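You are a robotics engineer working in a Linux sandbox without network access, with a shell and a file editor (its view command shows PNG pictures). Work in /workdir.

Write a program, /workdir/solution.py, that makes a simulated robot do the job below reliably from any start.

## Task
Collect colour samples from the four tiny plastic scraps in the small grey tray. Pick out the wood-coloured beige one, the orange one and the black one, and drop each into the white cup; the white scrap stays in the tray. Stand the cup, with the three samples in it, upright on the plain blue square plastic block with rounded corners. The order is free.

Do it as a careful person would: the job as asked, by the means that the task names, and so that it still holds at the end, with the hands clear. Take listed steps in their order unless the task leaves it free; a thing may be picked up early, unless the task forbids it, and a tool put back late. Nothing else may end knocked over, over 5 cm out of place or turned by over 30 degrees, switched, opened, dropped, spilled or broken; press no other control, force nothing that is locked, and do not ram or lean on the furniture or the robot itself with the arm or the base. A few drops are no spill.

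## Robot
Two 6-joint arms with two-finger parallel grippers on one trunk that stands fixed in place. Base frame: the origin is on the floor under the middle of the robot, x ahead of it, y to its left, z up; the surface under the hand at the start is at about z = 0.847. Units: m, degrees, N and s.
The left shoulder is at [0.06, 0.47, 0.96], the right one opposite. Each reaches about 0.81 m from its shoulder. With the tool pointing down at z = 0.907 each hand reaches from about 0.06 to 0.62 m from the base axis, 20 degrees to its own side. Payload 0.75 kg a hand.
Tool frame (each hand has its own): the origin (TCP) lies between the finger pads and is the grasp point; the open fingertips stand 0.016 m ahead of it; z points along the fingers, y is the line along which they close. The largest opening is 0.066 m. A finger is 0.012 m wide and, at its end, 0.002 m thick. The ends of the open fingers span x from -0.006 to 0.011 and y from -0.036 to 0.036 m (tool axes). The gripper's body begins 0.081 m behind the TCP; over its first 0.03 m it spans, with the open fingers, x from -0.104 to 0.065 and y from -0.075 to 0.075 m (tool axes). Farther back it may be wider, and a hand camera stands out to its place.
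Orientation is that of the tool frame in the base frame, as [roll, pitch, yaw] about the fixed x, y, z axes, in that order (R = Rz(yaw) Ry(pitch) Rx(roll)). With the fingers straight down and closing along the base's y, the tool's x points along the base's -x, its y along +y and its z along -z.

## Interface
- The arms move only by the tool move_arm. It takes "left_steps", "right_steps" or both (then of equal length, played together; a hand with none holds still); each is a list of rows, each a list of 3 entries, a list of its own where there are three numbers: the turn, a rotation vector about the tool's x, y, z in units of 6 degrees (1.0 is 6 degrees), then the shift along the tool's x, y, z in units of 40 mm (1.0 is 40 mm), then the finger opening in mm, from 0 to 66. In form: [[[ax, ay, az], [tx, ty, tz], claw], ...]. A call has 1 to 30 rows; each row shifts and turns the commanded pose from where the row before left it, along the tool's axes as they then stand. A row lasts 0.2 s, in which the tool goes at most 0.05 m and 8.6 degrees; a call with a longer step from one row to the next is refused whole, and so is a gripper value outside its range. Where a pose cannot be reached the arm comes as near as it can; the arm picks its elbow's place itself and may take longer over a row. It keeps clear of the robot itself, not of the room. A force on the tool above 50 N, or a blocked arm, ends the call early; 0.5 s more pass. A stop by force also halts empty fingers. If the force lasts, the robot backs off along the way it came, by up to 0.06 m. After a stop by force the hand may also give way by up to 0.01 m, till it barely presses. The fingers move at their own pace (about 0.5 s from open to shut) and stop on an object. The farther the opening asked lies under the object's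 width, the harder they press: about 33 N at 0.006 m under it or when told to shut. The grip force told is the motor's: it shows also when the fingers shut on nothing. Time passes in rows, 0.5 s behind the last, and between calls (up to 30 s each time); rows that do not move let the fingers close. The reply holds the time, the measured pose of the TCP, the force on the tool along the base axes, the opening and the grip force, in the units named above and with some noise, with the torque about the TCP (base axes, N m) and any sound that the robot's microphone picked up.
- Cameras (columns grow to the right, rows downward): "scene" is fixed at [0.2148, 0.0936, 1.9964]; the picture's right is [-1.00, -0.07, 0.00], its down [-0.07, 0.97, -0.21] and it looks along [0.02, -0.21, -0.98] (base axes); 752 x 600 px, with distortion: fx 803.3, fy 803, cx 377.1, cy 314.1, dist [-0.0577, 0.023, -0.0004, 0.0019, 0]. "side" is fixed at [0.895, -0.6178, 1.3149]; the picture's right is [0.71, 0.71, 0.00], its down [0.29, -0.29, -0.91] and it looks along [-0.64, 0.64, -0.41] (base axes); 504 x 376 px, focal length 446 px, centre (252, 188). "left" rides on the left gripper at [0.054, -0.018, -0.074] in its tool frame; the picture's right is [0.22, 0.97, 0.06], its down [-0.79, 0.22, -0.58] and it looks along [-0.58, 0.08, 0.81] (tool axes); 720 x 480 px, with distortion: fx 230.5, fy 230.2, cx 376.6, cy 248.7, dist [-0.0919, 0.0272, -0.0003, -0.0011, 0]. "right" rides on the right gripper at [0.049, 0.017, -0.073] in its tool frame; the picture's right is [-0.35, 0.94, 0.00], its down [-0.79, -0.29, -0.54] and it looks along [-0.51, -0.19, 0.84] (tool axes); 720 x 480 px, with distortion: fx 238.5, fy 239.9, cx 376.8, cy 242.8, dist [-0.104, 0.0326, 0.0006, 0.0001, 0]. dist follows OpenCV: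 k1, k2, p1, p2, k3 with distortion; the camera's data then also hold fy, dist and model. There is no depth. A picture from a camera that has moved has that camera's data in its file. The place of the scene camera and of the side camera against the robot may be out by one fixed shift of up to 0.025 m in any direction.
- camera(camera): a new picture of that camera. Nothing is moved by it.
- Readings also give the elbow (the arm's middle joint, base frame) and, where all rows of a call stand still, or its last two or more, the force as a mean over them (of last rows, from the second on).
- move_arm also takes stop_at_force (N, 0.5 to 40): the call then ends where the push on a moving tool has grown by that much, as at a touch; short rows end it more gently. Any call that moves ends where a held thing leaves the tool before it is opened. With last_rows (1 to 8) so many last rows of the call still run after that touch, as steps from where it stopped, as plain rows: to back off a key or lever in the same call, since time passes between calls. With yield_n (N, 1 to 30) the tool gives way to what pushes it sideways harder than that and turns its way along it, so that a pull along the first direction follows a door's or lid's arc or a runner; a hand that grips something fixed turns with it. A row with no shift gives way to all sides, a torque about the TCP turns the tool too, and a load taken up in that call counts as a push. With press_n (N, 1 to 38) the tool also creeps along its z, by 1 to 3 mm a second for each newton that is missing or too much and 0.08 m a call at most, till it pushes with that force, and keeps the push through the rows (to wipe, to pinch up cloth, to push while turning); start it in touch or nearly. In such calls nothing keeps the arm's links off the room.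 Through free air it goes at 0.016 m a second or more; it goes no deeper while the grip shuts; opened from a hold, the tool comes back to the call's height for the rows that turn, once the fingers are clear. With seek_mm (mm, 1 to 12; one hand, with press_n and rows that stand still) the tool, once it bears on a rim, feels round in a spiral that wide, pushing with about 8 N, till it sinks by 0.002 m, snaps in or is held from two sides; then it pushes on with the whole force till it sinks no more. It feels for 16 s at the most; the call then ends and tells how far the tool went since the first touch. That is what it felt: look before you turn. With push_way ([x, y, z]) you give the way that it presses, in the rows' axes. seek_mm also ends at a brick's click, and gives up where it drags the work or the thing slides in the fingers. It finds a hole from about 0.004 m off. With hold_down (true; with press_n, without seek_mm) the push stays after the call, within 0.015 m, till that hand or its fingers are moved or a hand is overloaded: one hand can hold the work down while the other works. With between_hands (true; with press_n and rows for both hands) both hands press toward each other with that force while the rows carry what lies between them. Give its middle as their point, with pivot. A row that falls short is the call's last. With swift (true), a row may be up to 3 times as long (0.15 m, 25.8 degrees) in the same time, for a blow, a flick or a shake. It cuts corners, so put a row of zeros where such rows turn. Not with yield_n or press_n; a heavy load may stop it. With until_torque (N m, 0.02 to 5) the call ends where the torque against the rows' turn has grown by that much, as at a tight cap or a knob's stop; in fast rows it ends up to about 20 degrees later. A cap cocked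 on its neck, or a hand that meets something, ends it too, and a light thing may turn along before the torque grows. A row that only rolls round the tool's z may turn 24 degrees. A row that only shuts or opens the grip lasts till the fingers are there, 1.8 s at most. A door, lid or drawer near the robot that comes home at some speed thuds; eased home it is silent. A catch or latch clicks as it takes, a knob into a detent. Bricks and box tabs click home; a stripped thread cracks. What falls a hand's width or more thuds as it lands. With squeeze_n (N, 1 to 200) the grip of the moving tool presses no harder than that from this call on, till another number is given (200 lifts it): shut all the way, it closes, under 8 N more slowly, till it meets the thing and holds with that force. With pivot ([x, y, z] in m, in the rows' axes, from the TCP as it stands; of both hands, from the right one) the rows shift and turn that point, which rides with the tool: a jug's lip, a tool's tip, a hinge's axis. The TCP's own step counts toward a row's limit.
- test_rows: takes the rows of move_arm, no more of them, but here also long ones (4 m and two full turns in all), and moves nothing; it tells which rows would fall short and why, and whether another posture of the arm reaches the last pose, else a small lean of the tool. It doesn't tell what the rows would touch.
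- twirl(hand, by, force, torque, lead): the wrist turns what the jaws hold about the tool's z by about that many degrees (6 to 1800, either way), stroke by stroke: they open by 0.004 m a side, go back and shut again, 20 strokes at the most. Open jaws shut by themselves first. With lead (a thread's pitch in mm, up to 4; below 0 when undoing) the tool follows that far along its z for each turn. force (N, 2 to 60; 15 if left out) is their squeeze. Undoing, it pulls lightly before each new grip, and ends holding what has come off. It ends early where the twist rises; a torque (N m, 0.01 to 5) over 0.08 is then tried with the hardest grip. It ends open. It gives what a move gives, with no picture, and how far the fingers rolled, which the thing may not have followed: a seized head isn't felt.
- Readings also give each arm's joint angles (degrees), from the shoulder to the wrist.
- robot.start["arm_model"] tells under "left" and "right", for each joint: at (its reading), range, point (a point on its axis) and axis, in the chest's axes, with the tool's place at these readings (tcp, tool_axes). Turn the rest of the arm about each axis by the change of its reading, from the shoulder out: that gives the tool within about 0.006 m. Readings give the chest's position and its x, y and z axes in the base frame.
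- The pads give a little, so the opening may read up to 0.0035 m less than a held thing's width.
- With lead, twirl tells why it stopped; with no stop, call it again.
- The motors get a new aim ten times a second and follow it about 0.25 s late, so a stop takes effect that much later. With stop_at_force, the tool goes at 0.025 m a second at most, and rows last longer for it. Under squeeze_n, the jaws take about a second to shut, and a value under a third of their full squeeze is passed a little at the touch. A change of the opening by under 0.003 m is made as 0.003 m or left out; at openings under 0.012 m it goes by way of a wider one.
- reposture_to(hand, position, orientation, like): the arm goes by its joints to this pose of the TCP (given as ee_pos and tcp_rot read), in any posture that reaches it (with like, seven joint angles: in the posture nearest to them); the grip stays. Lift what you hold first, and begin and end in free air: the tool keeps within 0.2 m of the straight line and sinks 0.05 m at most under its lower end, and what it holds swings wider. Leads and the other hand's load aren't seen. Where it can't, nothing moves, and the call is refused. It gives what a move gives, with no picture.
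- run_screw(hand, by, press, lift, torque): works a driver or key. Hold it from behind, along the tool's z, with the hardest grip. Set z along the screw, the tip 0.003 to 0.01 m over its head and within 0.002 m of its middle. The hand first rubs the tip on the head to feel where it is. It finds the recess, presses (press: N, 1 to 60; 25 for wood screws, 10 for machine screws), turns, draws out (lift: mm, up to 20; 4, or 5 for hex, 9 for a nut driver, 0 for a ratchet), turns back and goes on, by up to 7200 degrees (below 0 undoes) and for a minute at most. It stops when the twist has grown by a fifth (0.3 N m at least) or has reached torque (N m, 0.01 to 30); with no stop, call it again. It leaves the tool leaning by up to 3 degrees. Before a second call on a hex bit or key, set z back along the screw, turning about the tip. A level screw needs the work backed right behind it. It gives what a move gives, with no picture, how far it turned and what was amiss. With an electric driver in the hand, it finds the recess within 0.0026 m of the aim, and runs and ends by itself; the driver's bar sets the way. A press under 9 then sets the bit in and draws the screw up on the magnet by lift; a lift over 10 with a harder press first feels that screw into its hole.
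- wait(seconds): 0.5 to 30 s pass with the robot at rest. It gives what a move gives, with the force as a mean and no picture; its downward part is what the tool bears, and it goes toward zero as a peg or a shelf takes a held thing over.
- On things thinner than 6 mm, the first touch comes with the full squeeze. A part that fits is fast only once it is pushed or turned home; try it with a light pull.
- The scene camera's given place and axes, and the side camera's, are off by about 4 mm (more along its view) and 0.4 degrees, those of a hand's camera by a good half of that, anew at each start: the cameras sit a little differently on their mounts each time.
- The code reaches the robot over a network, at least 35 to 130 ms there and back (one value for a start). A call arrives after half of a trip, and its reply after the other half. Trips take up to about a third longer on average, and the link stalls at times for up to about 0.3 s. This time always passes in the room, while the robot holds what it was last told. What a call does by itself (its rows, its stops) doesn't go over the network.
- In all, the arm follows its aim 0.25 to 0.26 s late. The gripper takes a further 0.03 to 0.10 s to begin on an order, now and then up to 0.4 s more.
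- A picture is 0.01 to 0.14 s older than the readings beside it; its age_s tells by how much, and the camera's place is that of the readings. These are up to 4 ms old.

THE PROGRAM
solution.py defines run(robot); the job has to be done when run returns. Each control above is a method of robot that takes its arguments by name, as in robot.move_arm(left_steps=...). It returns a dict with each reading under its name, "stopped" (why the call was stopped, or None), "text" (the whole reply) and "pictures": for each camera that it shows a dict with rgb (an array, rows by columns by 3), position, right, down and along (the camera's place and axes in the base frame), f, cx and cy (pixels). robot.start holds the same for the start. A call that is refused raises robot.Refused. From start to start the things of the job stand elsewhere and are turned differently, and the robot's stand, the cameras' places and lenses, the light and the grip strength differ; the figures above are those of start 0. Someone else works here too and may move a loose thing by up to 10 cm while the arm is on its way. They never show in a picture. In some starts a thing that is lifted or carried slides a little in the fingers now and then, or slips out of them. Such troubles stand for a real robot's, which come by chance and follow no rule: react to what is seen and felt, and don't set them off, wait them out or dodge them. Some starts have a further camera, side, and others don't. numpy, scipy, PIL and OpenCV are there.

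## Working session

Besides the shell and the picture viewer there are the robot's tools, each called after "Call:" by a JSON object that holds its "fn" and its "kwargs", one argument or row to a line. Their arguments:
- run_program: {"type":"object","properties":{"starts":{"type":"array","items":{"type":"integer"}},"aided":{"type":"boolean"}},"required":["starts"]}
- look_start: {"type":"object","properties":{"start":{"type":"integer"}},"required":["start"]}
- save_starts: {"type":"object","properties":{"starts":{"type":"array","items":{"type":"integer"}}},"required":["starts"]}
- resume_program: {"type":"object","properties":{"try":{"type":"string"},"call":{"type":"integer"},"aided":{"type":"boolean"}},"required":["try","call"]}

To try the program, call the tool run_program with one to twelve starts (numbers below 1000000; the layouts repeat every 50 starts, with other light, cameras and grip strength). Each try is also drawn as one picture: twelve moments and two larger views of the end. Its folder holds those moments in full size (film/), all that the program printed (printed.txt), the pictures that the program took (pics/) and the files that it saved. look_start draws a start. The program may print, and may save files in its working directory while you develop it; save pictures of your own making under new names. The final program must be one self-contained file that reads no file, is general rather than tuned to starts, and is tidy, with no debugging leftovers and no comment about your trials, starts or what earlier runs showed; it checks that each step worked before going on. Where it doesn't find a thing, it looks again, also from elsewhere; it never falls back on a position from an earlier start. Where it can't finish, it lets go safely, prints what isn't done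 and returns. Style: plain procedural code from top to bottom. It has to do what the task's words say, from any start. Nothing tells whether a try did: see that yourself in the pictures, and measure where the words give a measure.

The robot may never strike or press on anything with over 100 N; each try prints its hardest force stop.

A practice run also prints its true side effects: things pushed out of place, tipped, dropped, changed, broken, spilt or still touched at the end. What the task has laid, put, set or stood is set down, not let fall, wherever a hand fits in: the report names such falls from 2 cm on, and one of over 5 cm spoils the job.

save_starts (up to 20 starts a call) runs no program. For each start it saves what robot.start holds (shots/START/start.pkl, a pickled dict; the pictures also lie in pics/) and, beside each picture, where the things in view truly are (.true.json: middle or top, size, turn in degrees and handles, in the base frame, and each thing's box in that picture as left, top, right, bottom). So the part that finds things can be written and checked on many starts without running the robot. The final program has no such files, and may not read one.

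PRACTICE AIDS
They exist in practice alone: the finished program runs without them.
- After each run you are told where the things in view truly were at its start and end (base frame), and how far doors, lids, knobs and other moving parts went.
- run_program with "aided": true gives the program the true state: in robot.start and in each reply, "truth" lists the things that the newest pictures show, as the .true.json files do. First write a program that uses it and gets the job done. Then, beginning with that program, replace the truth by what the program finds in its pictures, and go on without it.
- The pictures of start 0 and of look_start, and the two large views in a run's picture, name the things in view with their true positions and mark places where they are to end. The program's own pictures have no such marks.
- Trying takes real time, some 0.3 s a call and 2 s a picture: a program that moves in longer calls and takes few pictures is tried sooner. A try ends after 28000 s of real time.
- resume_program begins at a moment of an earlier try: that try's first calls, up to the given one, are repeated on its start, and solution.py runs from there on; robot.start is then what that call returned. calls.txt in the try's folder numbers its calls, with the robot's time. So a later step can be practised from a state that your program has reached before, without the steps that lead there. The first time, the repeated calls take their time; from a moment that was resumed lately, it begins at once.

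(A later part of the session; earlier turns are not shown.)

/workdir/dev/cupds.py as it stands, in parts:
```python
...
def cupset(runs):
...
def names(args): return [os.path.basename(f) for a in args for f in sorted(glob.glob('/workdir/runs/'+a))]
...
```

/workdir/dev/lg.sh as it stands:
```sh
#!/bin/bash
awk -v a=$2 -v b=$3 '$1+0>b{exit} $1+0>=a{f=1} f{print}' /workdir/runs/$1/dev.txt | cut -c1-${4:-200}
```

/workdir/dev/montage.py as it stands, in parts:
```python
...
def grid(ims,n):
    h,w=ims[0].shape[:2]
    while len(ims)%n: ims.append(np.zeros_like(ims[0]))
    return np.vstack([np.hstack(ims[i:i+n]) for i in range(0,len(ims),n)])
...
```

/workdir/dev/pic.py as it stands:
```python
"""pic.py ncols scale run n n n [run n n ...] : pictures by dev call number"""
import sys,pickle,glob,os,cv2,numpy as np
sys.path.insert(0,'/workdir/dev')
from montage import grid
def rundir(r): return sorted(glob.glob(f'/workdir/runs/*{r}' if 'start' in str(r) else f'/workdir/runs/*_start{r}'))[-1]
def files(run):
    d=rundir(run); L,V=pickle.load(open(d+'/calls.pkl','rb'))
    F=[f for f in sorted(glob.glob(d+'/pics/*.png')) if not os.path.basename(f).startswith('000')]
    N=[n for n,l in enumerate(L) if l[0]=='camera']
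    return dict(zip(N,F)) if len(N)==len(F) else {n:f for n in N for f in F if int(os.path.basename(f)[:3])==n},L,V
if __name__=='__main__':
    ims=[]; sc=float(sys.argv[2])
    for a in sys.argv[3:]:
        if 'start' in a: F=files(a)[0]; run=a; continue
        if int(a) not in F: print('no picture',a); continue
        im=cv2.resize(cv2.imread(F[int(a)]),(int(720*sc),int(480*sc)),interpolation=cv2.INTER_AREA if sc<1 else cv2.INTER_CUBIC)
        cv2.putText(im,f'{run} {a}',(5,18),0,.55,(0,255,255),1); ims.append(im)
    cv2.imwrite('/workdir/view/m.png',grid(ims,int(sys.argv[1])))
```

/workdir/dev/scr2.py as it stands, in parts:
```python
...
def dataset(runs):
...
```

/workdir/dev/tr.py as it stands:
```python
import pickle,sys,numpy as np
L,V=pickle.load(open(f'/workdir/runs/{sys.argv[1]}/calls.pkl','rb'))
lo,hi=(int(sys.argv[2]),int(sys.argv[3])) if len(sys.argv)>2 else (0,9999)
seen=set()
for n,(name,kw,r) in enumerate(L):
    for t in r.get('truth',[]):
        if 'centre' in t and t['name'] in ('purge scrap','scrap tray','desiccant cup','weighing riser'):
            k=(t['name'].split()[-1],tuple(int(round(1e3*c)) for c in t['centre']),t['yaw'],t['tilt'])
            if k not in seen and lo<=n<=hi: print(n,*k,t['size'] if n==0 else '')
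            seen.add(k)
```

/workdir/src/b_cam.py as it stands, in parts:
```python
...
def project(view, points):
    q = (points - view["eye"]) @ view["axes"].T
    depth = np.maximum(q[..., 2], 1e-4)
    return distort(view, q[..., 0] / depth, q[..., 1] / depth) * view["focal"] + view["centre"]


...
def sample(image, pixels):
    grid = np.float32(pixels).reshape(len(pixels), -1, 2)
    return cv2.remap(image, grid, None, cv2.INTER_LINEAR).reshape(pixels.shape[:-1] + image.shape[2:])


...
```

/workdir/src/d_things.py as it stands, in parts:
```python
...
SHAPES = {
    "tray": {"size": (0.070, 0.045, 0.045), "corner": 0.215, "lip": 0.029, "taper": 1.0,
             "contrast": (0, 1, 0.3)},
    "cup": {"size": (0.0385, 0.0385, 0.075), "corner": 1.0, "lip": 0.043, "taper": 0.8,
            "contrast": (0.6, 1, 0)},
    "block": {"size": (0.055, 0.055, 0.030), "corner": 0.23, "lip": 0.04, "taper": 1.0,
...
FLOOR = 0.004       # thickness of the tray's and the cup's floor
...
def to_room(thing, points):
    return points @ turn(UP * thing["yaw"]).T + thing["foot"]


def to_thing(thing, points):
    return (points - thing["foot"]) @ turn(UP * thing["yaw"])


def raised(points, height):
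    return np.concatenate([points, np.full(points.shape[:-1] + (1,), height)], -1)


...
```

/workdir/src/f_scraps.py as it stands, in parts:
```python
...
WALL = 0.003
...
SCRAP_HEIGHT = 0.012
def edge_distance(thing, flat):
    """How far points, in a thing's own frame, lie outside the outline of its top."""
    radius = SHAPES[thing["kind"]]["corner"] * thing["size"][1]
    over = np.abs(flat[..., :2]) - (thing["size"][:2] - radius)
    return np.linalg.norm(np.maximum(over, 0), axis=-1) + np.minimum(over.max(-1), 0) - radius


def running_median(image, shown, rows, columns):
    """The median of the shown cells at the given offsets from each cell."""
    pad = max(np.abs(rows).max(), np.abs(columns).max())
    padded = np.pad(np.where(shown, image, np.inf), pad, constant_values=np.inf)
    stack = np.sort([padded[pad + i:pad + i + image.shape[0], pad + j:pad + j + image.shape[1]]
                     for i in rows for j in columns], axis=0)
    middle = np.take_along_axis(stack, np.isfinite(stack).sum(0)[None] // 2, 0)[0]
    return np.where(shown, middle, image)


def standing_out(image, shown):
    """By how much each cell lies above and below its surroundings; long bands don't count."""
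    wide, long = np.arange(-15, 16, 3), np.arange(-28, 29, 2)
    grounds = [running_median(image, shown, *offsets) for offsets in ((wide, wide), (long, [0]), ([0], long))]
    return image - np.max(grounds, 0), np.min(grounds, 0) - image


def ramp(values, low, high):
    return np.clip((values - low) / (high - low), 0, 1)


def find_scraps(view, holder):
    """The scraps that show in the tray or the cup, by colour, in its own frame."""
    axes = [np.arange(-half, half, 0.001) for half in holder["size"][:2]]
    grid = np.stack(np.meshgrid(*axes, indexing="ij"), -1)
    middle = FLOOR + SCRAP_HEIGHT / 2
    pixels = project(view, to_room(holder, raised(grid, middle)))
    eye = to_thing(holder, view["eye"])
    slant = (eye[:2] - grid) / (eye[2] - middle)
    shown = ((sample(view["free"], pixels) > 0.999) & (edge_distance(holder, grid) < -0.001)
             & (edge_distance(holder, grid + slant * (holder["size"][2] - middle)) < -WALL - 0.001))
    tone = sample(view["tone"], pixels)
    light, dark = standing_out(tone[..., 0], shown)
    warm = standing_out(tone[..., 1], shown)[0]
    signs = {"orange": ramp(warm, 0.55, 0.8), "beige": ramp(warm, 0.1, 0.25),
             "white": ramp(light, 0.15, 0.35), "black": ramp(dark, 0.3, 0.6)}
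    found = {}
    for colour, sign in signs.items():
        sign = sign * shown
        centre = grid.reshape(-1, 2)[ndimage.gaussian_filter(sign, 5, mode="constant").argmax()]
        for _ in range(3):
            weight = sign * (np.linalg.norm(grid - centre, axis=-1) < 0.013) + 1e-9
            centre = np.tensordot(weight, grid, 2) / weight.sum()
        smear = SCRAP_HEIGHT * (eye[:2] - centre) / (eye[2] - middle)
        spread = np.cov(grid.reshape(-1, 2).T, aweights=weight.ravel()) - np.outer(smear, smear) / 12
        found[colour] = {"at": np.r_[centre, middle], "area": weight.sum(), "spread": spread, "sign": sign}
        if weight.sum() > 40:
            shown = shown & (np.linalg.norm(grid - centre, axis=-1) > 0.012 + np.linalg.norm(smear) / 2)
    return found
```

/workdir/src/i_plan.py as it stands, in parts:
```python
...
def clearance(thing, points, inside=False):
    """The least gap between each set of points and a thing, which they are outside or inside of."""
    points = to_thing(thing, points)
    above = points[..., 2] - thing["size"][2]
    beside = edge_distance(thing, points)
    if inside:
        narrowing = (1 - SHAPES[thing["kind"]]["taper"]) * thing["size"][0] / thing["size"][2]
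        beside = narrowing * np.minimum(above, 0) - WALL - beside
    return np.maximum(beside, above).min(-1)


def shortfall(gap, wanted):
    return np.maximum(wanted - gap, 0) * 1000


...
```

View /workdir/view/m.png

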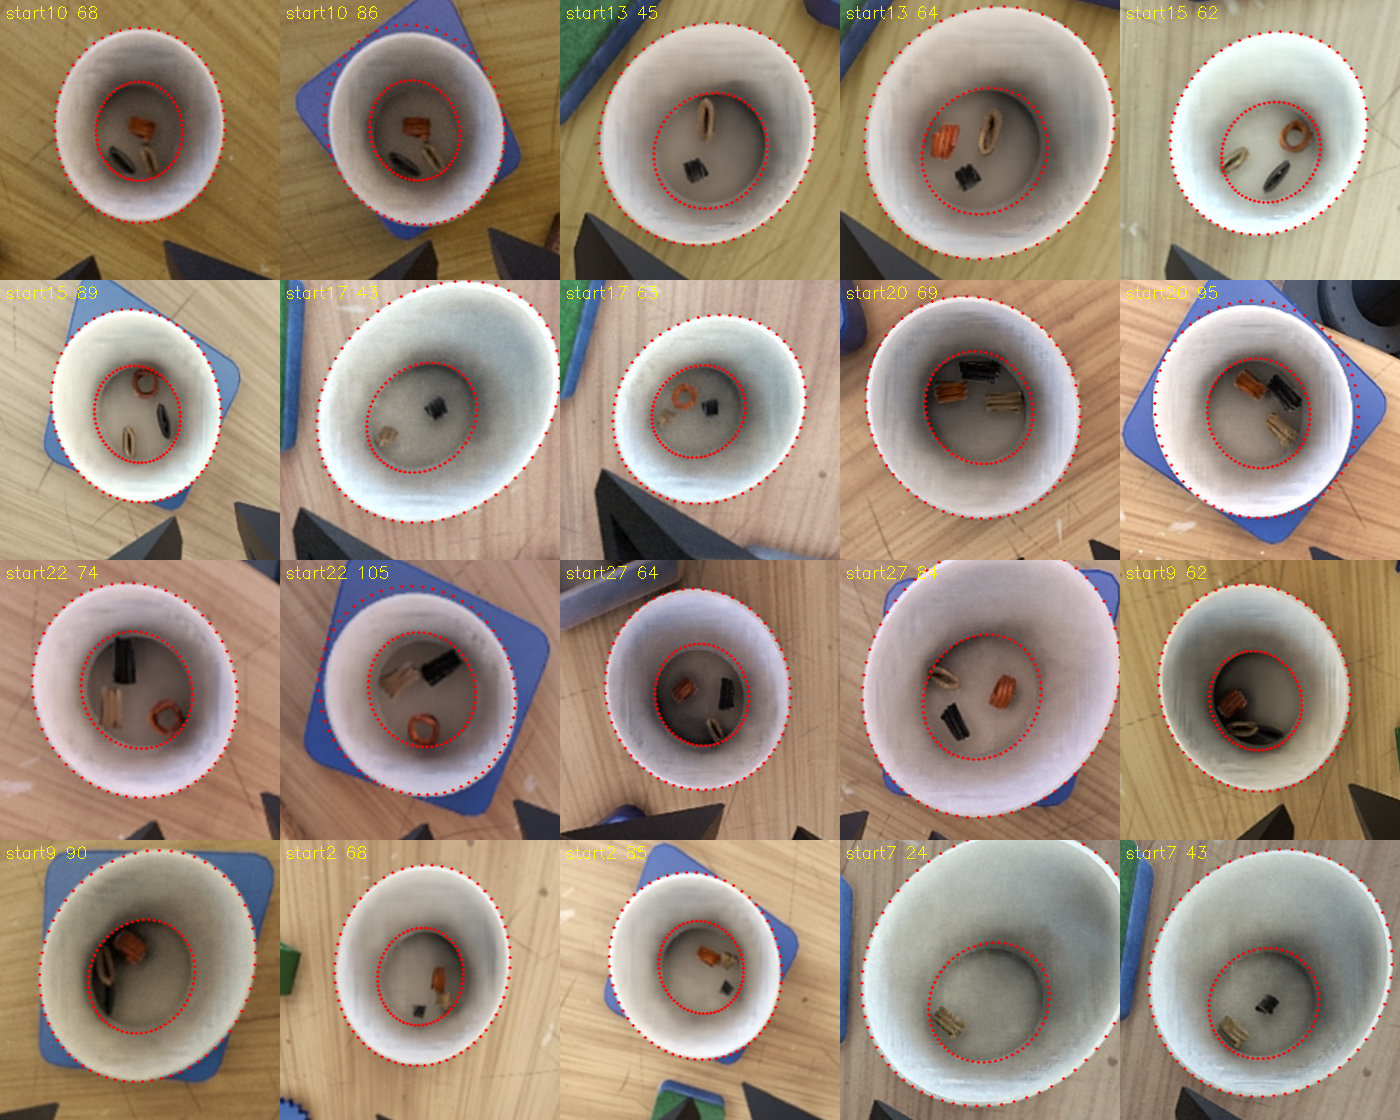

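```bash
cd /workdir/dev && cat > scr3.py <<'EOF'
from cupds import *
from scr2 import dataset
def table(args,kind):
    D=list(cupset(names(args))) if kind=='cup' else [(a,b,c,d,f,g) for a,b,c,d,e,f,g in dataset(names(args))]
    return D
def rectified(view,holder,rgb):
    axes=[np.arange(-h,h,.001) for h in holder['size'][:2]]; g=np.stack(np.meshgrid(*axes,indexing='ij'),-1)
    return sample(rgb,project(view,to_room(holder,raised(g,.01))))[:,:,::-1]
if __name__=='__main__':
    ims=[]
    for run,n,v,t,rgb,tr in table(sys.argv[2:],sys.argv[1]):
        f=find_scraps(v,t)
        d=lambda c: np.linalg.norm(f[c]['at'][:2]-tr[:,:2],axis=1).min()*1e3 if len(tr) else 99
        print(run[4:],n,len(tr),' '.join('%s %3d (%2d)'%(c[:3],f[c]['area'],d(c)) for c in ('beige','black','orange','white') if c in f),end=' | ' if len(ims)%2==0 else '\n')
        ims.append(0)
EOF
python3 scr3.py cup '01[23]*'
```

```text
start2 25 1 bei  72 ( 2) bla  35 (18) ora   0 ( 8) whi  72 (28) | start2 46 2 bei  95 ( 3) bla  54 ( 2) ora   0 ( 8) whi  44 (36)
start2 68 3 bei  31 ( 4) bla  44 ( 2) ora  76 ( 1) whi  63 (28) | start2 85 3 bei  10 ( 2) bla  40 ( 1) ora  86 ( 1) whi  45 (17)
start10 26 1 bei 116 ( 0) bla   4 (32) ora   0 ( 7) whi  38 (26) | start10 47 2 bei 127 ( 1) bla  67 ( 2) ora   0 (12) whi  58 (17)
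start10 68 3 bei 102 ( 2) bla  78 ( 3) ora 125 ( 1) whi  66 (30) | start10 86 3 bei  28 ( 3) bla 115 ( 3) ora 105 ( 3) whi  71 (28)
start13 25 1 bei  96 ( 1) bla  29 (17) ora   0 (15) whi  25 (33) | start13 45 2 bei  89 ( 0) bla  72 ( 1) ora   1 ( 3) whi  42 (29)
start13 64 3 bei  95 ( 2) bla  69 ( 1) ora  96 ( 1) whi  47 (25) | start14 24 1 bei 117 ( 1) bla   1 (28) ora   0 ( 5) whi  43 (16)
start15 24 1 bei  97 ( 0) bla   0 (33) ora   0 (14) whi   1 (23) | start15 43 2 bei  94 ( 1) bla  95 ( 1) ora   0 ( 0) whi  13 (22)
start15 62 3 bei  93 ( 0) bla  95 ( 1) ora  60 ( 1) whi  20 (18) | start15 89 3 bei 173 ( 1) bla 110 ( 1) ora  11 ( 3) whi  52 (20)
start17 24 1 bei  70 ( 1) bla  34 (39) ora   0 (19) whi  17 (22) | start17 43 2 bei  71 ( 1) bla  66 ( 0) ora   0 ( 8) whi  44 (26)
start17 63 3 bei  59 ( 1) bla  63 ( 0) ora  65 ( 1) whi  71 (26) | start18 25 1 bei  90 ( 2) bla   8 (14) ora   0 (13) whi  37 (20)
start18 46 2 bei 100 ( 2) bla  61 ( 2) ora   0 ( 8) whi  58 (20) | start18 85 3 bei  72 ( 1) bla  47 ( 1) ora  95 ( 1) whi  63 (19)
start18 115 3 bei  70 ( 2) bla  37 ( 4) ora  87 ( 1) whi  93 (16) | start20 27 1 bei 162 ( 0) bla  10 (40) ora   0 (14) whi  29 (21)
start20 48 2 bei 167 ( 0) bla 111 ( 4) ora   0 ( 5) whi  61 (29) | start20 69 3 bei 158 ( 0) bla 102 ( 1) ora  95 ( 0) whi  73 (19)
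start20 95 3 bei 149 ( 1) bla  84 ( 1) ora  93 ( 1) whi  99 (18) | start22 26 1 bei 162 ( 1) bla  16 (13) ora   0 (14) whi  88 (29)
start22 53 2 bei 147 ( 1) bla 175 ( 1) ora   0 ( 7) whi  79 (25) | start22 74 3 bei 125 ( 1) bla 153 ( 1) ora  37 ( 0) whi 110 (17)
start22 105 3 bei 105 ( 3) bla 184 ( 3) ora  44 ( 5) whi  97 (16) | start27 24 1 bei  64 ( 0) bla  38 (15) ora   0 ( 2) whi  65 (33)
start27 43 2 bei  82 ( 1) bla 144 ( 1) ora   0 ( 4) whi  49 (32) | start27 64 3 bei  52 ( 1) bla 154 ( 1) ora  72 ( 1) whi 112 (33)
start27 84 3 bei  54 ( 1) bla 151 ( 1) ora  98 ( 0) whi  34 (27) | start4 143 1 bei   0 (17) bla  85 ( 1) ora   0 (17) whi  25 (42)
start4 164 2 bei 204 ( 2) bla  61 ( 2) ora  30 ( 0) whi  83 (30) | start4 184 2 bei 189 ( 2) bla  82 ( 2) ora  29 ( 4) whi  66 (30)
start7 24 1 bei 146 ( 1) bla  28 (42) ora   0 (19) whi  25 (19) | start7 43 2 bei 152 ( 0) bla  72 ( 0) ora   0 ( 3) whi  25 (18)
start9 24 1 bei 101 ( 1) bla  38 (29) ora   1 ( 2) whi  78 (41) | start9 43 2 bei 100 ( 1) bla  45 ( 1) ora   0 ( 2) whi  83 (20)
start9 62 3 bei  71 ( 1) bla  71 ( 1) ora  84 ( 2) whi 116 (14) | start9 90 3 bei  82 ( 1) bla  28 ( 1) ora  96 ( 1) whi 107 (16)
```

```bash
cd /workdir && for s in 7 10 22 18 15; do echo "== $s"; python3 dev/tr.py 013_start$s 0 90 | grep tray | cut -c1-40 | tr '\n' ';'; echo; done; dev/lg.sh 013_start10 28 38;  dev/lg.sh 013_start10 49 59
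```

```text
== 7
0 tray (343, 113, 868) -96.0 0 [0.139, 0;55 tray (342, 113, 868) -96.0 0 ;
== 10
0 tray (391, 16, 867) -93.0 0 [0.132, 0.;16 tray (391, 22, 867) -93.0 0 ;17 tray (390, 21, 867) -93.0 0 ;37 tray (385, 22, 867) -93.0 0 ;38 tray (384, 22, 867) -94.0 0 ;
== 22
0 tray (376, 25, 874) -77.0 0 [0.14, 0.0;16 tray (381, 27, 874) -80.0 0 ;37 tray (379, 26, 874) -79.0 0 ;38 tray (378, 27, 874) -79.0 0 ;64 tray (377, 33, 874) -79.0 0 ;
== 18
0 tray (377, -16, 873) -104.0 0 [0.142, ;15 tray (379, -23, 873) -104.0 0 ;16 tray (378, -25, 873) -104.0 0 ;36 tray (377, -30, 873) -105.0 0 ;37 tray (376, -31, 873) -105.0 0 ;56 tray (377, -28, 873) -105.0 0 ;57 tray (376, -27, 873) -105.0 0 ;58 tray (375, -27, 873) -104.0 0 ;59 tray (373, -28, 873) -104.0 0 ;61 tray (377, -25, 873) -100.0 0 ;62 tray (376, -17, 873) -97.0 0 ;63 tray (376, -19, 873) -97.0 0 ;64 tray (375, -24, 874) -96.0 0 ;65 tray (377, -23, 873) -92.0 0 ;74 tray (376, -21, 873) -93.0 0 ;75 tray (375, -15, 873) -94.0 0 ;
== 15
0 tray (355, 159, 871) -103.0 0 [0.144, ;16 tray (355, 160, 871) -103.0 0 ;53 tray (356, 160, 871) -103.0 0 ;54 tray (353, 162, 871) -103.0 0 ;
 28   right sees tray 0/1 score 0.99 m0.99 v1.00 c4 [389.9  19.4 845.3] 87 [67.2 48.2 43.7] err [ 1.9 -5.1  1.4 -2.1  1.  -1.2]
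 28   scraps ora a183 (-1.6 -26.5) bei a6 (-45.0 -10.7) whi a87 (-45.0 -12.5) bla a143 (21.1 -2.8)
  plan left [-51.7   0.5   0.3   0.1  -0.1  28.1] 0.0
  plan right [58.6  8.5 -0.1  0.   0.4 28.8] 0.3
  drop left [-37.4  57.  -26.5 -12.    6.3  10. ] 85.4
  drop right [ -0.1   2.5   0.5  -1.1   0.7 -24.3] 8.0
 29 t55 r go_through<travel<reach_into_tray [387, 33, 77, 59, 6, 8] lag [-1.1  0.9  2.7] F [-8, -10, -1] w29.2 g0 
 30   right sees tray 0/1 score 0.79 m0.87 v0.72 c1 [390.   19.7 845.3] 87 [67.2 48.2 43.7] err [ 1.9 -6.2  1.7 -1.5  1.1 -1.1]
 31 t57 r ease_to<reach_into_tray<take_from_tray [391, 35, 49, 59, 4, 7] lag [-0.8 -0.  -0.9] F [-19, -30, -5] w29.2 g0 
   ease miss [ 0.5 -0.8 -3.1]
 32   right sees tray 0/1 score 0.77 m0.88 v0.63 c2 [389.8  19.9 845.4] 87 [67.1 48.2 43.7] err [ 2.3 -6.5  0.3 -1.3  1.6 -1. ]
 33 t58 r ease_to<reach_into_tray<take_from_tray [394, 37, 27, 59, 4, 7] lag [ 1.  -2.9  1.9] F [-17, -28, -2] w29.2 g0 
   ease miss [ 2.2 -2.5  2.8]
 34   right sees tray 0/3 score 0.67 m0.80 v0.55 c0 [389.7  19.9 845.4] 87 [67.1 48.2 43.7] err [ 2.5 -6.5  0.8 -1.5  1.4 -0.8]
 35 t60 r ease_to<reach_into_tray<take_from_tray [395, 44, 11, 59, 5, 8] lag [ 1.9 -0.1  6.3] F [4, 7, 6] w29.2 g0 
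   ease miss [1.2 3.  4.9]
 36 t61 r ease_to<reach_into_tray<take_from_tray [394, 43, 6, 59, 5, 8] lag [2.  1.4 5.6] F [-2, -6, 5] w29.2 g0 
   ease miss [ 0.1  1.5 -0.7]
 37 t62 r grip<take_from_tray<collect [393, 41, 6, 59, 5, 7] lag [ 1.5 -0.   5.5] F [-18, -29, 0] w15.2 g11 
 38 t64 r go_through<take_from_tray<collect [391, 35, 57, 59, 6, 9] lag [  1.3  -0.5 -23.7] F [20, 31, 2] w15.2 g11 
  drop right [ 83.    4.3   0.    0.2   0.4 -24.1] 8.2
 49   right sees tray 0/1 score 0.97 m0.98 v0.95 c7 [388.1  20.7 845.4] 86 [67.1 48.1 43.8] err [ 4.8 -5.5  1.4 -1.5  0.6 -1.2]
 49   scraps ora a158 (-2.7 -28.7) bei a2 (-46.2 -13.0) whi a49 (-43.7 -13.0) bla a24 (59.9 40.6)
  plan left [-4.   9.7  0.9  0.2 -0.4 28.4] 0.7
  plan right [-3.1 10.4  1.8  0.1  0.6 30.5] 0.8
  drop left [-38.3  57.  -26.4  -8.7   9.5  10. ] 92.9
  drop right [ 86.1   0.6  -0.   -1.4  -0.1 -24.9] 7.9
 50 t88 r go_through<travel<reach_into_tray [402, 15, 73, -3, 11, 2] lag [-2.6 -0.8 -0.8] F [-19, -30, -8] w30.0 g0 
 51   right sees tray 0/1 score 0.92 m0.98 v0.82 c0 [387.9  20.8 845.3] 86 [67.1 48.1 43.8] err [ 5.4 -5.9  1.3 -1.3  0.6 -1.1]
 52 t89 r ease_to<reach_into_tray<take_from_tray [410, 16, 53, -3, 10, 1] lag [-2.1 -0.3  0.1] F [-20, -30, -6] w30.0 g0 
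   ease miss [1.  0.2 0.7]
 53   right sees tray 0/1 score 0.81 m0.91 v0.67 c1 [387.8  20.9 845.4] 86 [67.1 48.1 43.8] err [ 5.5 -6.   0.5 -1.4  0.8 -1.1]
 54 t91 r ease_to<reach_into_tray<take_from_tray [415, 18, 32, -3, 11, 2] lag [-0.9  1.5  6.8] F [4, 7, 7] w30.0 g0 
   ease miss [1.2 1.6 6.8]
 55 t92 r ease_to<reach_into_tray<take_from_tray [413, 16, 18, -3, 11, 1] lag [-1.1  0.8  0.1] F [8, 13, 4] w30.0 g0 
   ease miss [-0.2 -0.7 -6.7]
 56   right sees tray 0/3 score 0.43 m0.59 v0.46 c1 [387.7  20.6 845.4] 86 [67.1 48.1 43.9] err [ 5.8 -5.3  0.6 -1.2  0.6 -1. ]
 57 t93 r ease_to<reach_into_tray<take_from_tray [416, 15, 8, -3, 10, 1] lag [-2.5 -1.1  0.9] F [-12, -17, 0] w30.0 g0 
   ease miss [-1.1 -1.6  0.8]
 58 t94 r grip<take_from_tray<collect [418, 17, 8, -3, 10, 1] lag [-0.6  1.   0.8] F [3, 6, 4] w15.9 g10 
 59 t96 r go_through<take_from_tray<collect [409, 15, 61, -3, 11, 2] lag [ -0.6  -1.1 -22.1] F [18, 27, 2] w15.9 g11 
  drop right [ 44.7   0.4  -1.   -1.6  -0.4 -24.3] 7.9
```

```bash
cd /workdir/dev && python3 scr3.py tray '01[23]*'
```

```text
start2 7 4 bei  96 ( 0) bla  94 ( 1) ora 138 ( 0) whi 102 ( 1) | start2 27 4 bei   0 ( 3) bla  92 ( 1) ora 183 ( 0) whi  46 ( 0)
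start2 49 4 bei   0 ( 2) bla   0 (36) ora 138 ( 0) whi  83 ( 1) | start10 7 4 bei 109 ( 0) bla 131 ( 1) ora 166 ( 1) whi  66 ( 2)
start10 28 4 bei   5 ( 0) bla 142 ( 0) ora 183 ( 1) whi  87 ( 2) | start10 49 4 bei   2 ( 1) bla  24 (93) ora 157 ( 0) whi  49 ( 1)
start13 7 4 bei  60 ( 3) bla  92 ( 0) ora 119 ( 0) whi  85 ( 1) | start13 28 4 bei   0 ( 3) bla  87 ( 1) ora 138 ( 0) whi  87 ( 1)
start13 47 4 bei   0 (34) bla  24 (86) ora 135 ( 0) whi  95 ( 1) | start14 7 4 bei 159 ( 0) bla  83 ( 1) ora 190 ( 0) whi 100 ( 1)
start14 26 4 bei   0 (13) bla  73 ( 1) ora 169 ( 1) whi  85 ( 3) | start14 68 4 bei   0 (29) bla   0 (28) ora 175 ( 1) whi   0 (29)
start14 97 3 bei   0 (25) bla   0 (36) ora 135 ( 1) whi  84 ( 1) | start14 124 3 bei   0 (25) bla   0 (46) ora 132 ( 1) whi  81 ( 0)
start14 152 3 bei   0 (25) bla   0 (71) ora 143 ( 1) whi  96 ( 1) | start14 179 3 bei   0 (25) bla   1 (36) ora 140 ( 1) whi 107 ( 1)
start14 213 3 bei   0 (39) bla   0 (36) ora   0 (39) whi  98 ( 1) | start14 234 3 bei   0 (42) bla   0 (42) ora   0 (42) whi  98 ( 1)
start14 255 3 bei   0 (42) bla   0 (42) ora   0 (42) whi  97 ( 0) | start14 276 3 bei   0 (42) bla   0 (23) ora   0 (42) whi 104 ( 1)
start15 7 4 bei  93 ( 0) bla  75 ( 1) ora  85 ( 0) whi  39 ( 0) | start15 26 4 bei   0 (10) bla  71 ( 1) ora  80 ( 0) whi  50 ( 0)
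start15 45 4 bei   0 (25) bla   0 (25) ora  83 ( 0) whi  48 ( 1) | start17 7 4 bei 111 ( 1) bla  78 ( 1) ora 128 ( 0) whi  41 ( 3)
start17 26 4 bei   0 (30) bla  77 ( 2) ora 138 ( 1) whi  29 ( 2) | start17 45 4 bei   0 (29) bla  30 ( 0) ora 132 ( 0) whi  32 ( 2)
start18 7 4 bei 102 ( 0) bla  80 ( 0) ora 149 ( 0) whi  51 ( 2) | start18 27 4 bei   0 ( 3) bla  92 ( 1) ora 134 ( 2) whi  44 ( 2)
start18 48 4 bei   0 ( 2) bla   0 (43) ora 118 ( 1) whi  52 ( 1) | start18 66 4 bei   1 ( 2) bla  48 ( 2) ora 139 ( 1) whi  10 ( 5)
start20 7 4 bei 118 ( 1) bla  68 ( 0) ora 143 ( 0) whi  58 ( 2) | start20 30 4 bei   0 (28) bla  65 ( 1) ora 137 ( 0) whi  48 ( 2)
start20 50 4 bei   0 ( 4) bla  63 (41) ora 184 ( 0) whi  58 ( 2) | start22 7 4 bei  99 ( 1) bla  89 ( 0) ora 165 ( 0) whi  97 ( 1)
start22 29 4 bei   0 ( 2) bla  36 ( 1) ora 109 ( 1) whi 104 ( 0) | start22 55 3 bei   0 (36) bla  70 (83) ora 121 ( 0) whi  83 ( 2)
start27 7 4 bei  93 ( 0) bla 109 ( 2) ora 118 ( 0) whi  96 ( 0) | start27 26 4 bei   0 ( 5) bla 119 ( 2) ora 122 ( 0) whi  99 ( 0)
start27 45 4 bei   0 ( 3) bla   9 (20) ora 121 ( 0) whi  84 ( 0) | start4 7 4 bei 155 ( 0) bla 127 ( 0) ora 147 ( 0) whi  69 ( 1)
start4 19 4 bei 158 ( 0) bla 128 ( 0) ora 143 ( 0) whi  52 ( 1) | start4 33 4 bei 159 ( 1) bla 126 ( 1) ora 142 ( 0) whi  57 ( 3)
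start4 45 4 bei 149 ( 1) bla 118 ( 1) ora 146 ( 0) whi  49 ( 1) | start4 59 4 bei 136 ( 2) bla 112 ( 1) ora 139 ( 0) whi  44 ( 2)
start4 71 4 bei 138 ( 1) bla 119 ( 0) ora 142 ( 0) whi  41 ( 1) | start4 86 4 bei 135 ( 2) bla 127 ( 0) ora 146 ( 0) whi  43 ( 1)
start4 98 4 bei 154 ( 2) bla 123 ( 0) ora 139 ( 0) whi  32 ( 3) | start4 112 4 bei 143 ( 3) bla 124 ( 0) ora 132 ( 0) whi  35 ( 2)
start4 124 4 bei 150 ( 2) bla 125 ( 0) ora 139 ( 0) whi  35 ( 2) | start4 145 4 bei 135 ( 1) bla  21 ( 0) ora  89 ( 1) whi  35 ( 3)
start7 7 4 bei 107 ( 0) bla 110 ( 1) ora 138 ( 0) whi  82 ( 1) | start7 26 4 bei   0 (15) bla 116 ( 1) ora 128 ( 0) whi  96 ( 0)
start7 45 4 bei   0 (30) bla   0 (86) ora 131 ( 0) whi  81 ( 0) | start7 87 4 bei   4 (16) bla  91 ( 8) ora   0 (38) whi  58 (28)
start7 113 4 bei   5 (10) bla 110 ( 2) ora   0 (43) whi  81 (26) | start7 139 4 bei  70 ( 9) bla  29 ( 2) ora  32 (10) whi 108 (33)
start7 156 4 bei   0 ( 3) bla   5 (108) ora   0 (40) whi  60 ( 0) | start7 183 4 bei   0 ( 1) bla  49 ( 2) ora   0 (40) whi   8 ( 2)
start9 7 4 bei 112 ( 2) bla 100 ( 0) ora 107 ( 0) whi  82 ( 0) | start9 26 4 bei   4 ( 2) bla  99 ( 1) ora 111 ( 0) whi  70 ( 0)
start9 45 4 bei   5 ( 1) bla  13 (40) ora 118 ( 0) whi  73 ( 0) | 
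```

```bash
cd /workdir/dev && cat > rect.py <<'EOF'
from scr3 import *
want={}
for a in sys.argv[2:]:
    if 'start' in a: run=a; want[run]=[]
    else: want[run].append(int(a))
ims=[]
for run,n,v,t,rgb,tr in table(want,sys.argv[1]):
    if n not in want[run]: continue
    im=np.zeros((420,460,3),np.uint8)
    r=cv2.resize(np.uint8(255*(rectified(v,t,rgb).transpose(1,0,2)/255.)**.7),None,fx=3,fy=3,interpolation=cv2.INTER_CUBIC)
    for c,f in find_scraps(v,t).items():
        p=np.int32((f['at'][:2]+t['size'][:2])*3000)
        if f['area']>12: cv2.circle(r,tuple(p),34,(0,255,0),1); cv2.putText(r,'%s%d'%(c[:2],f['area']),tuple(p+[-20,-36 if p[1]>60 else 48]),0,.5,(0,255,255),1)
    im=np.zeros((320,460,3),np.uint8); im[20:20+r.shape[0],:r.shape[1]]=r[:300,:460]; cv2.putText(im,f'{run} {n} eye {to_thing(t,v["eye"])*1e3}',(5,14),0,.45,(0,255,255),1); ims.append(im)
cv2.imwrite('/workdir/view/m.png',grid(ims,3))
EOF
python3 rect.py tray 013_start22 7 29 55 013_start20 30 50 013_start18 66 013_start17 26 45 013_start13 7 47 013_start10 49 013_start4 145
```

```text
(no output)
```

View /workdir/view/m.png

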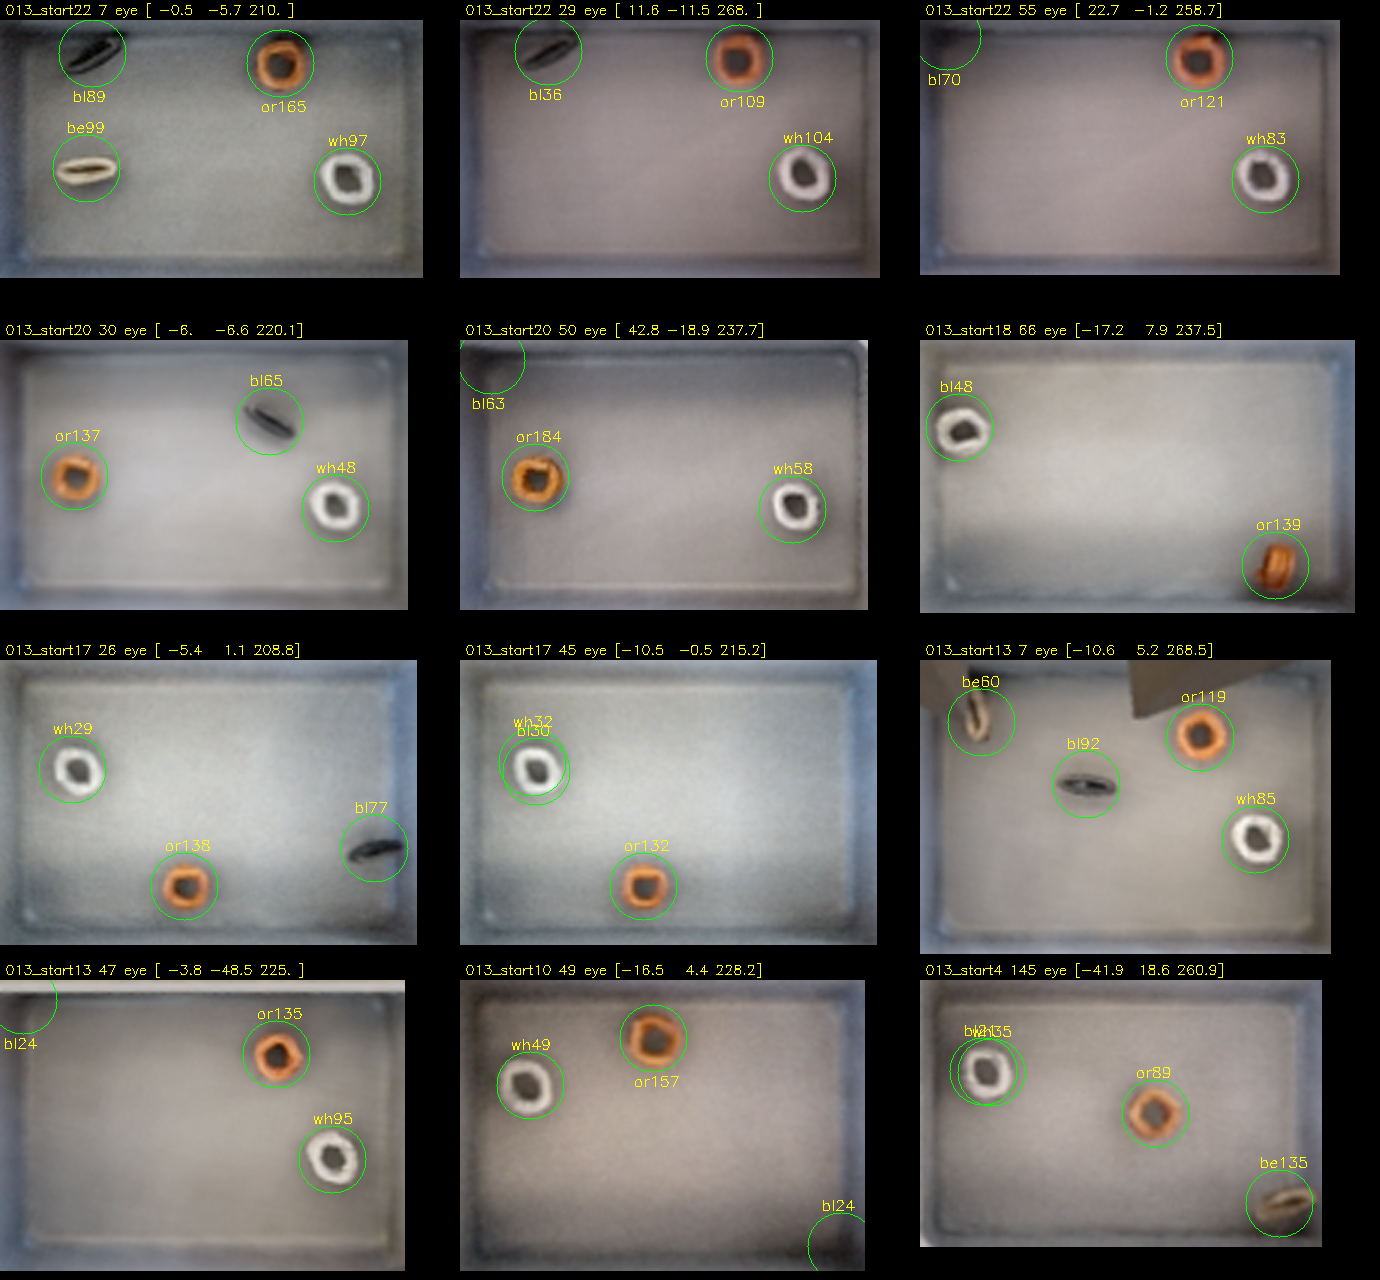

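```bash
cd /workdir && python3 - <<'EOF'
s=open('src/f_scraps.py').read()
s=s[:s.index('def find_scraps')]+'''def hollows(image, shown, width):
    """How deep each cell lies in a hollow that is narrower than so many cells."""
    padded = np.pad(np.where(shown, image, -99), width, constant_values=-99)
    return ndimage.grey_closing(padded, width)[width:-width, width:-width] - image


def find_scraps(view, holder):
    """The scraps that show in the tray or the cup, by colour, in its own frame."""
    axes = [np.arange(-half, half, 0.001) for half in holder["size"][:2]]
    middle = FLOOR + SCRAP_HEIGHT / 2
    grid = raised(np.stack(np.meshgrid(*axes, indexing="ij"), -1), middle)
    pixels = project(view, to_room(holder, grid))
    sight = to_thing(holder, view["eye"]) - grid
    at_rim = grid + sight * (holder["size"][2] - middle) / sight[..., 2:]
    room = room_inside(holder, grid)
    shown = (sample(view["free"], pixels) > 0.999) & (room > -0.002) & (room_inside(holder, at_rim) > 0.001)
    shade, warmth, _ = cv2.split(sample(view["tone"], pixels))
    light, dark = standing_out(shade, shown)
    warm = standing_out(warmth, shown)[0]
    signs = {"orange": ramp(warm, 0.45, 0.7), "beige": ramp(warm, 0.1, 0.25),
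             "white": ramp(light, 0.04, 0.14) * ramp(hollows(-shade, shown, 13), 0.15, 0.3),
             "black": ramp(dark, 0.15, 0.4) * ramp(hollows(shade, shown, 21), 0.25, 0.5)}
    found = {}
    for colour, sign in signs.items():
        sign = sign * shown
        centre = grid.reshape(-1, 3)[(ndimage.gaussian_filter(sign, 5, mode="constant") * (room > 0.004)).argmax()]
        for _ in range(3):
            weight = sign * (np.linalg.norm(grid - centre, axis=-1) < 0.012) + 1e-9
            centre = np.tensordot(weight, grid, 2) / weight.sum()
        found[colour] = {"at": centre, "area": weight.sum()}
        if weight.sum() > 30:
            covered = cv2.fillConvexPoly(np.zeros(shown.shape, np.uint8),
                                         cv2.convexHull(cv2.findNonZero(np.uint8(weight > weight.max() / 3))), 1)
            shown = shown & ~ndimage.binary_dilation(covered, iterations=4)
    return found
'''
s=s.replace('''def running_median''','''def room_inside(holder, points):
    """How far points, in the frame of the tray or the cup, lie inside its wall."""
    narrowing = (1 - SHAPES[holder["kind"]]["taper"]) * holder["size"][0] / holder["size"][2]
    return narrowing * np.minimum(points[..., 2] - holder["size"][2], 0) - WALL - edge_distance(holder, points)


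def running_median''')
open('src/f_scraps.py','w').write(s)
s=open('src/i_plan.py').read()
a=s.index('    above = points[..., 2] - thing["size"][2]'); b=s.index('def shortfall')
s=s[:a]+'''    beside = room_inside(thing, points) if inside else edge_distance(thing, points)
    return np.maximum(beside, points[..., 2] - thing["size"][2]).min(-1)


'''+s[b:]
open('src/i_plan.py','w').write(s)
EOF
cd dev; cat > scr4.py <<'EOF'
"""compact detector check; presence inferred from the order of grips"""
from scr3 import *
import re
def present(run,n,kind):
    t=open(f'/workdir/runs/{run}/dev.txt').read()
    k=sum(int(m)<n for m in re.findall(r'(\d+) t\d+ . release<drop',t))
    order=['beige','black','orange'] if run!='013_start4' else ['black','orange','beige']
    return order[:k] if kind=='cup' else order[k:]+['white']
for kind in ('tray','cup'):
    R={}
    for run,n,v,t,rgb,tr in table(sys.argv[1:],kind):
        if (run,n>60) in (('013_start7',True),('013_start14',True)): continue
        P=present(run,n,kind)
        for c,f in find_scraps(v,t).items():
            d=np.linalg.norm(f['at'][:2]-tr[:,:2],axis=1).min()*1e3 if len(tr) else 0
            R.setdefault((c,c in P),[]).append((round(f['area']),run[1:3]+run[9:].rjust(3,'_'),n,round(d,1)))
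    for (c,p),r in sorted(R.items()):
        r.sort(reverse=not p)
        print(kind,c,'there' if p else 'absent',len(r),'med',r[len(r)//2][0],r[:3],('err50/90/100',np.percentile([x[3] for x in r],[50,90,100])) if p else '')
EOF
python3 scr4.py '01[23]*'
```

```text
tray beige absent 24 med 0 [(6, '13__9', 45, np.float64(1.4)), (6, '13_10', 28, np.float64(0.7)), (5, '13__9', 26, np.float64(2.7))] 
tray beige there 23 med 135 [(61, '13_13', 7, np.float64(3.2)), (93, '13_15', 7, np.float64(0.9)), (94, '13_27', 7, np.float64(0.6))] ('err50/90/100', array([1.6, 2.7, 3.2]))
tray black absent 13 med 12 [(96, '13_20', 50, np.float64(40.8)), (30, '13__9', 45, np.float64(38.4)), (28, '13_10', 49, np.float64(91.8))] 
tray black there 34 med 118 [(63, '13_22', 29, np.float64(0.9)), (89, '13_20', 30, np.float64(1.2)), (90, '13_17', 26, np.float64(2.6))] ('err50/90/100', array([1.2, 1.8, 2.7]))
tray orange there 47 med 159 [(117, '13_15', 26, np.float64(0.1)), (118, '13_15', 45, np.float64(0.1)), (120, '13_15', 7, np.float64(0.2))] ('err50/90/100', array([0.7, 1.2, 2. ]))
tray white there 47 med 116 [(62, '13_18', 66, np.float64(3.1)), (93, '13__4', 112, np.float64(2.0)), (94, '13_17', 26, np.float64(1.0))] ('err50/90/100', array([1. , 2.1, 3.1]))
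cup beige absent 3 med 0 [(0, '13__4', 184, np.float64(4.3)), (0, '13__4', 164, np.float64(6.0)), (0, '13__4', 143, np.float64(17.0))] 
cup beige there 41 med 89 [(3, '12__2', 85, np.float64(2.6)), (16, '13_10', 86, np.float64(2.3)), (28, '12__2', 68, np.float64(5.4))] ('err50/90/100', array([1.5, 2.8, 5.4]))
cup black absent 12 med 49 [(92, '12__2', 25, np.float64(16.6)), (90, '13_27', 24, np.float64(25.9)), (58, '13__9', 24, np.float64(30.3))] 
cup black there 32 med 97 [(41, '13__9', 90, np.float64(2.0)), (47, '12__2', 85, np.float64(0.9)), (52, '13_18', 115, np.float64(2.9))] ('err50/90/100', array([ 1.7,  3.9, 29.6]))
cup orange absent 24 med 0 [(7, '13__9', 24, np.float64(3.0)), (4, '13_14', 24, np.float64(5.8)), (3, '13_13', 45, np.float64(3.2))] 
cup orange there 20 med 91 [(33, '13_15', 89, np.float64(2.7)), (55, '13__4', 184, np.float64(2.6)), (56, '13_22', 74, np.float64(1.7))] ('err50/90/100', array([1.6, 2.8, 4.9]))
cup white absent 44 med 0 [(24, '13_10', 86, np.float64(6.7)), (17, '13_27', 64, np.float64(13.8)), (17, '13_10', 68, np.float64(13.6))] 
```

```bash
cd /workdir/dev && cat > rect2.py <<'EOF'
from scr3 import *
ims=[]
for kind,run,k in [('tray','013_start20',50),('tray','013_start22',29),('tray','013_start9',45),('cup','012_start2',25),('cup','013_start27',24),('cup','013_start9',90),('cup','012_start2',85)]:
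  for run,n,view,holder,rgb,tr in table([run],kind):
    if n!=k: continue
    axes = [np.arange(-half, half, 0.001) for half in holder["size"][:2]]; middle=.01
    g = raised(np.stack(np.meshgrid(*axes, indexing="ij"), -1), middle); pixels = project(view, to_room(holder, g))
    shown=room_inside(holder,g)>-.002; shade,warmth,_=cv2.split(sample(view["tone"], pixels))
    G=lambda a:cv2.cvtColor(np.uint8(np.clip(a*shown,0,1)*255),cv2.COLOR_GRAY2BGR)
    gm=ndimage.gaussian_gradient_magnitude(shade,.8)
    row=[np.uint8(255*(rectified(view,holder,rgb)/255.)**.6),G(standing_out(shade,shown)[1]),G(hollows(shade,shown,21)),G(hollows(shade,shown,13)),G(gm*4),G(.5+(warmth-np.median(warmth[shown]))*1.5)]
    ims.append(cv2.resize(np.hstack([np.pad(r.transpose(1,0,2),((0,0),(0,148-r.shape[0]),(0,0))) for r in row]),None,fx=1.7,fy=1.7,interpolation=cv2.INTER_CUBIC))
cv2.imwrite('/workdir/view/m.png',np.vstack(ims))
EOF
python3 rect2.py
```

```text
(no output)
```

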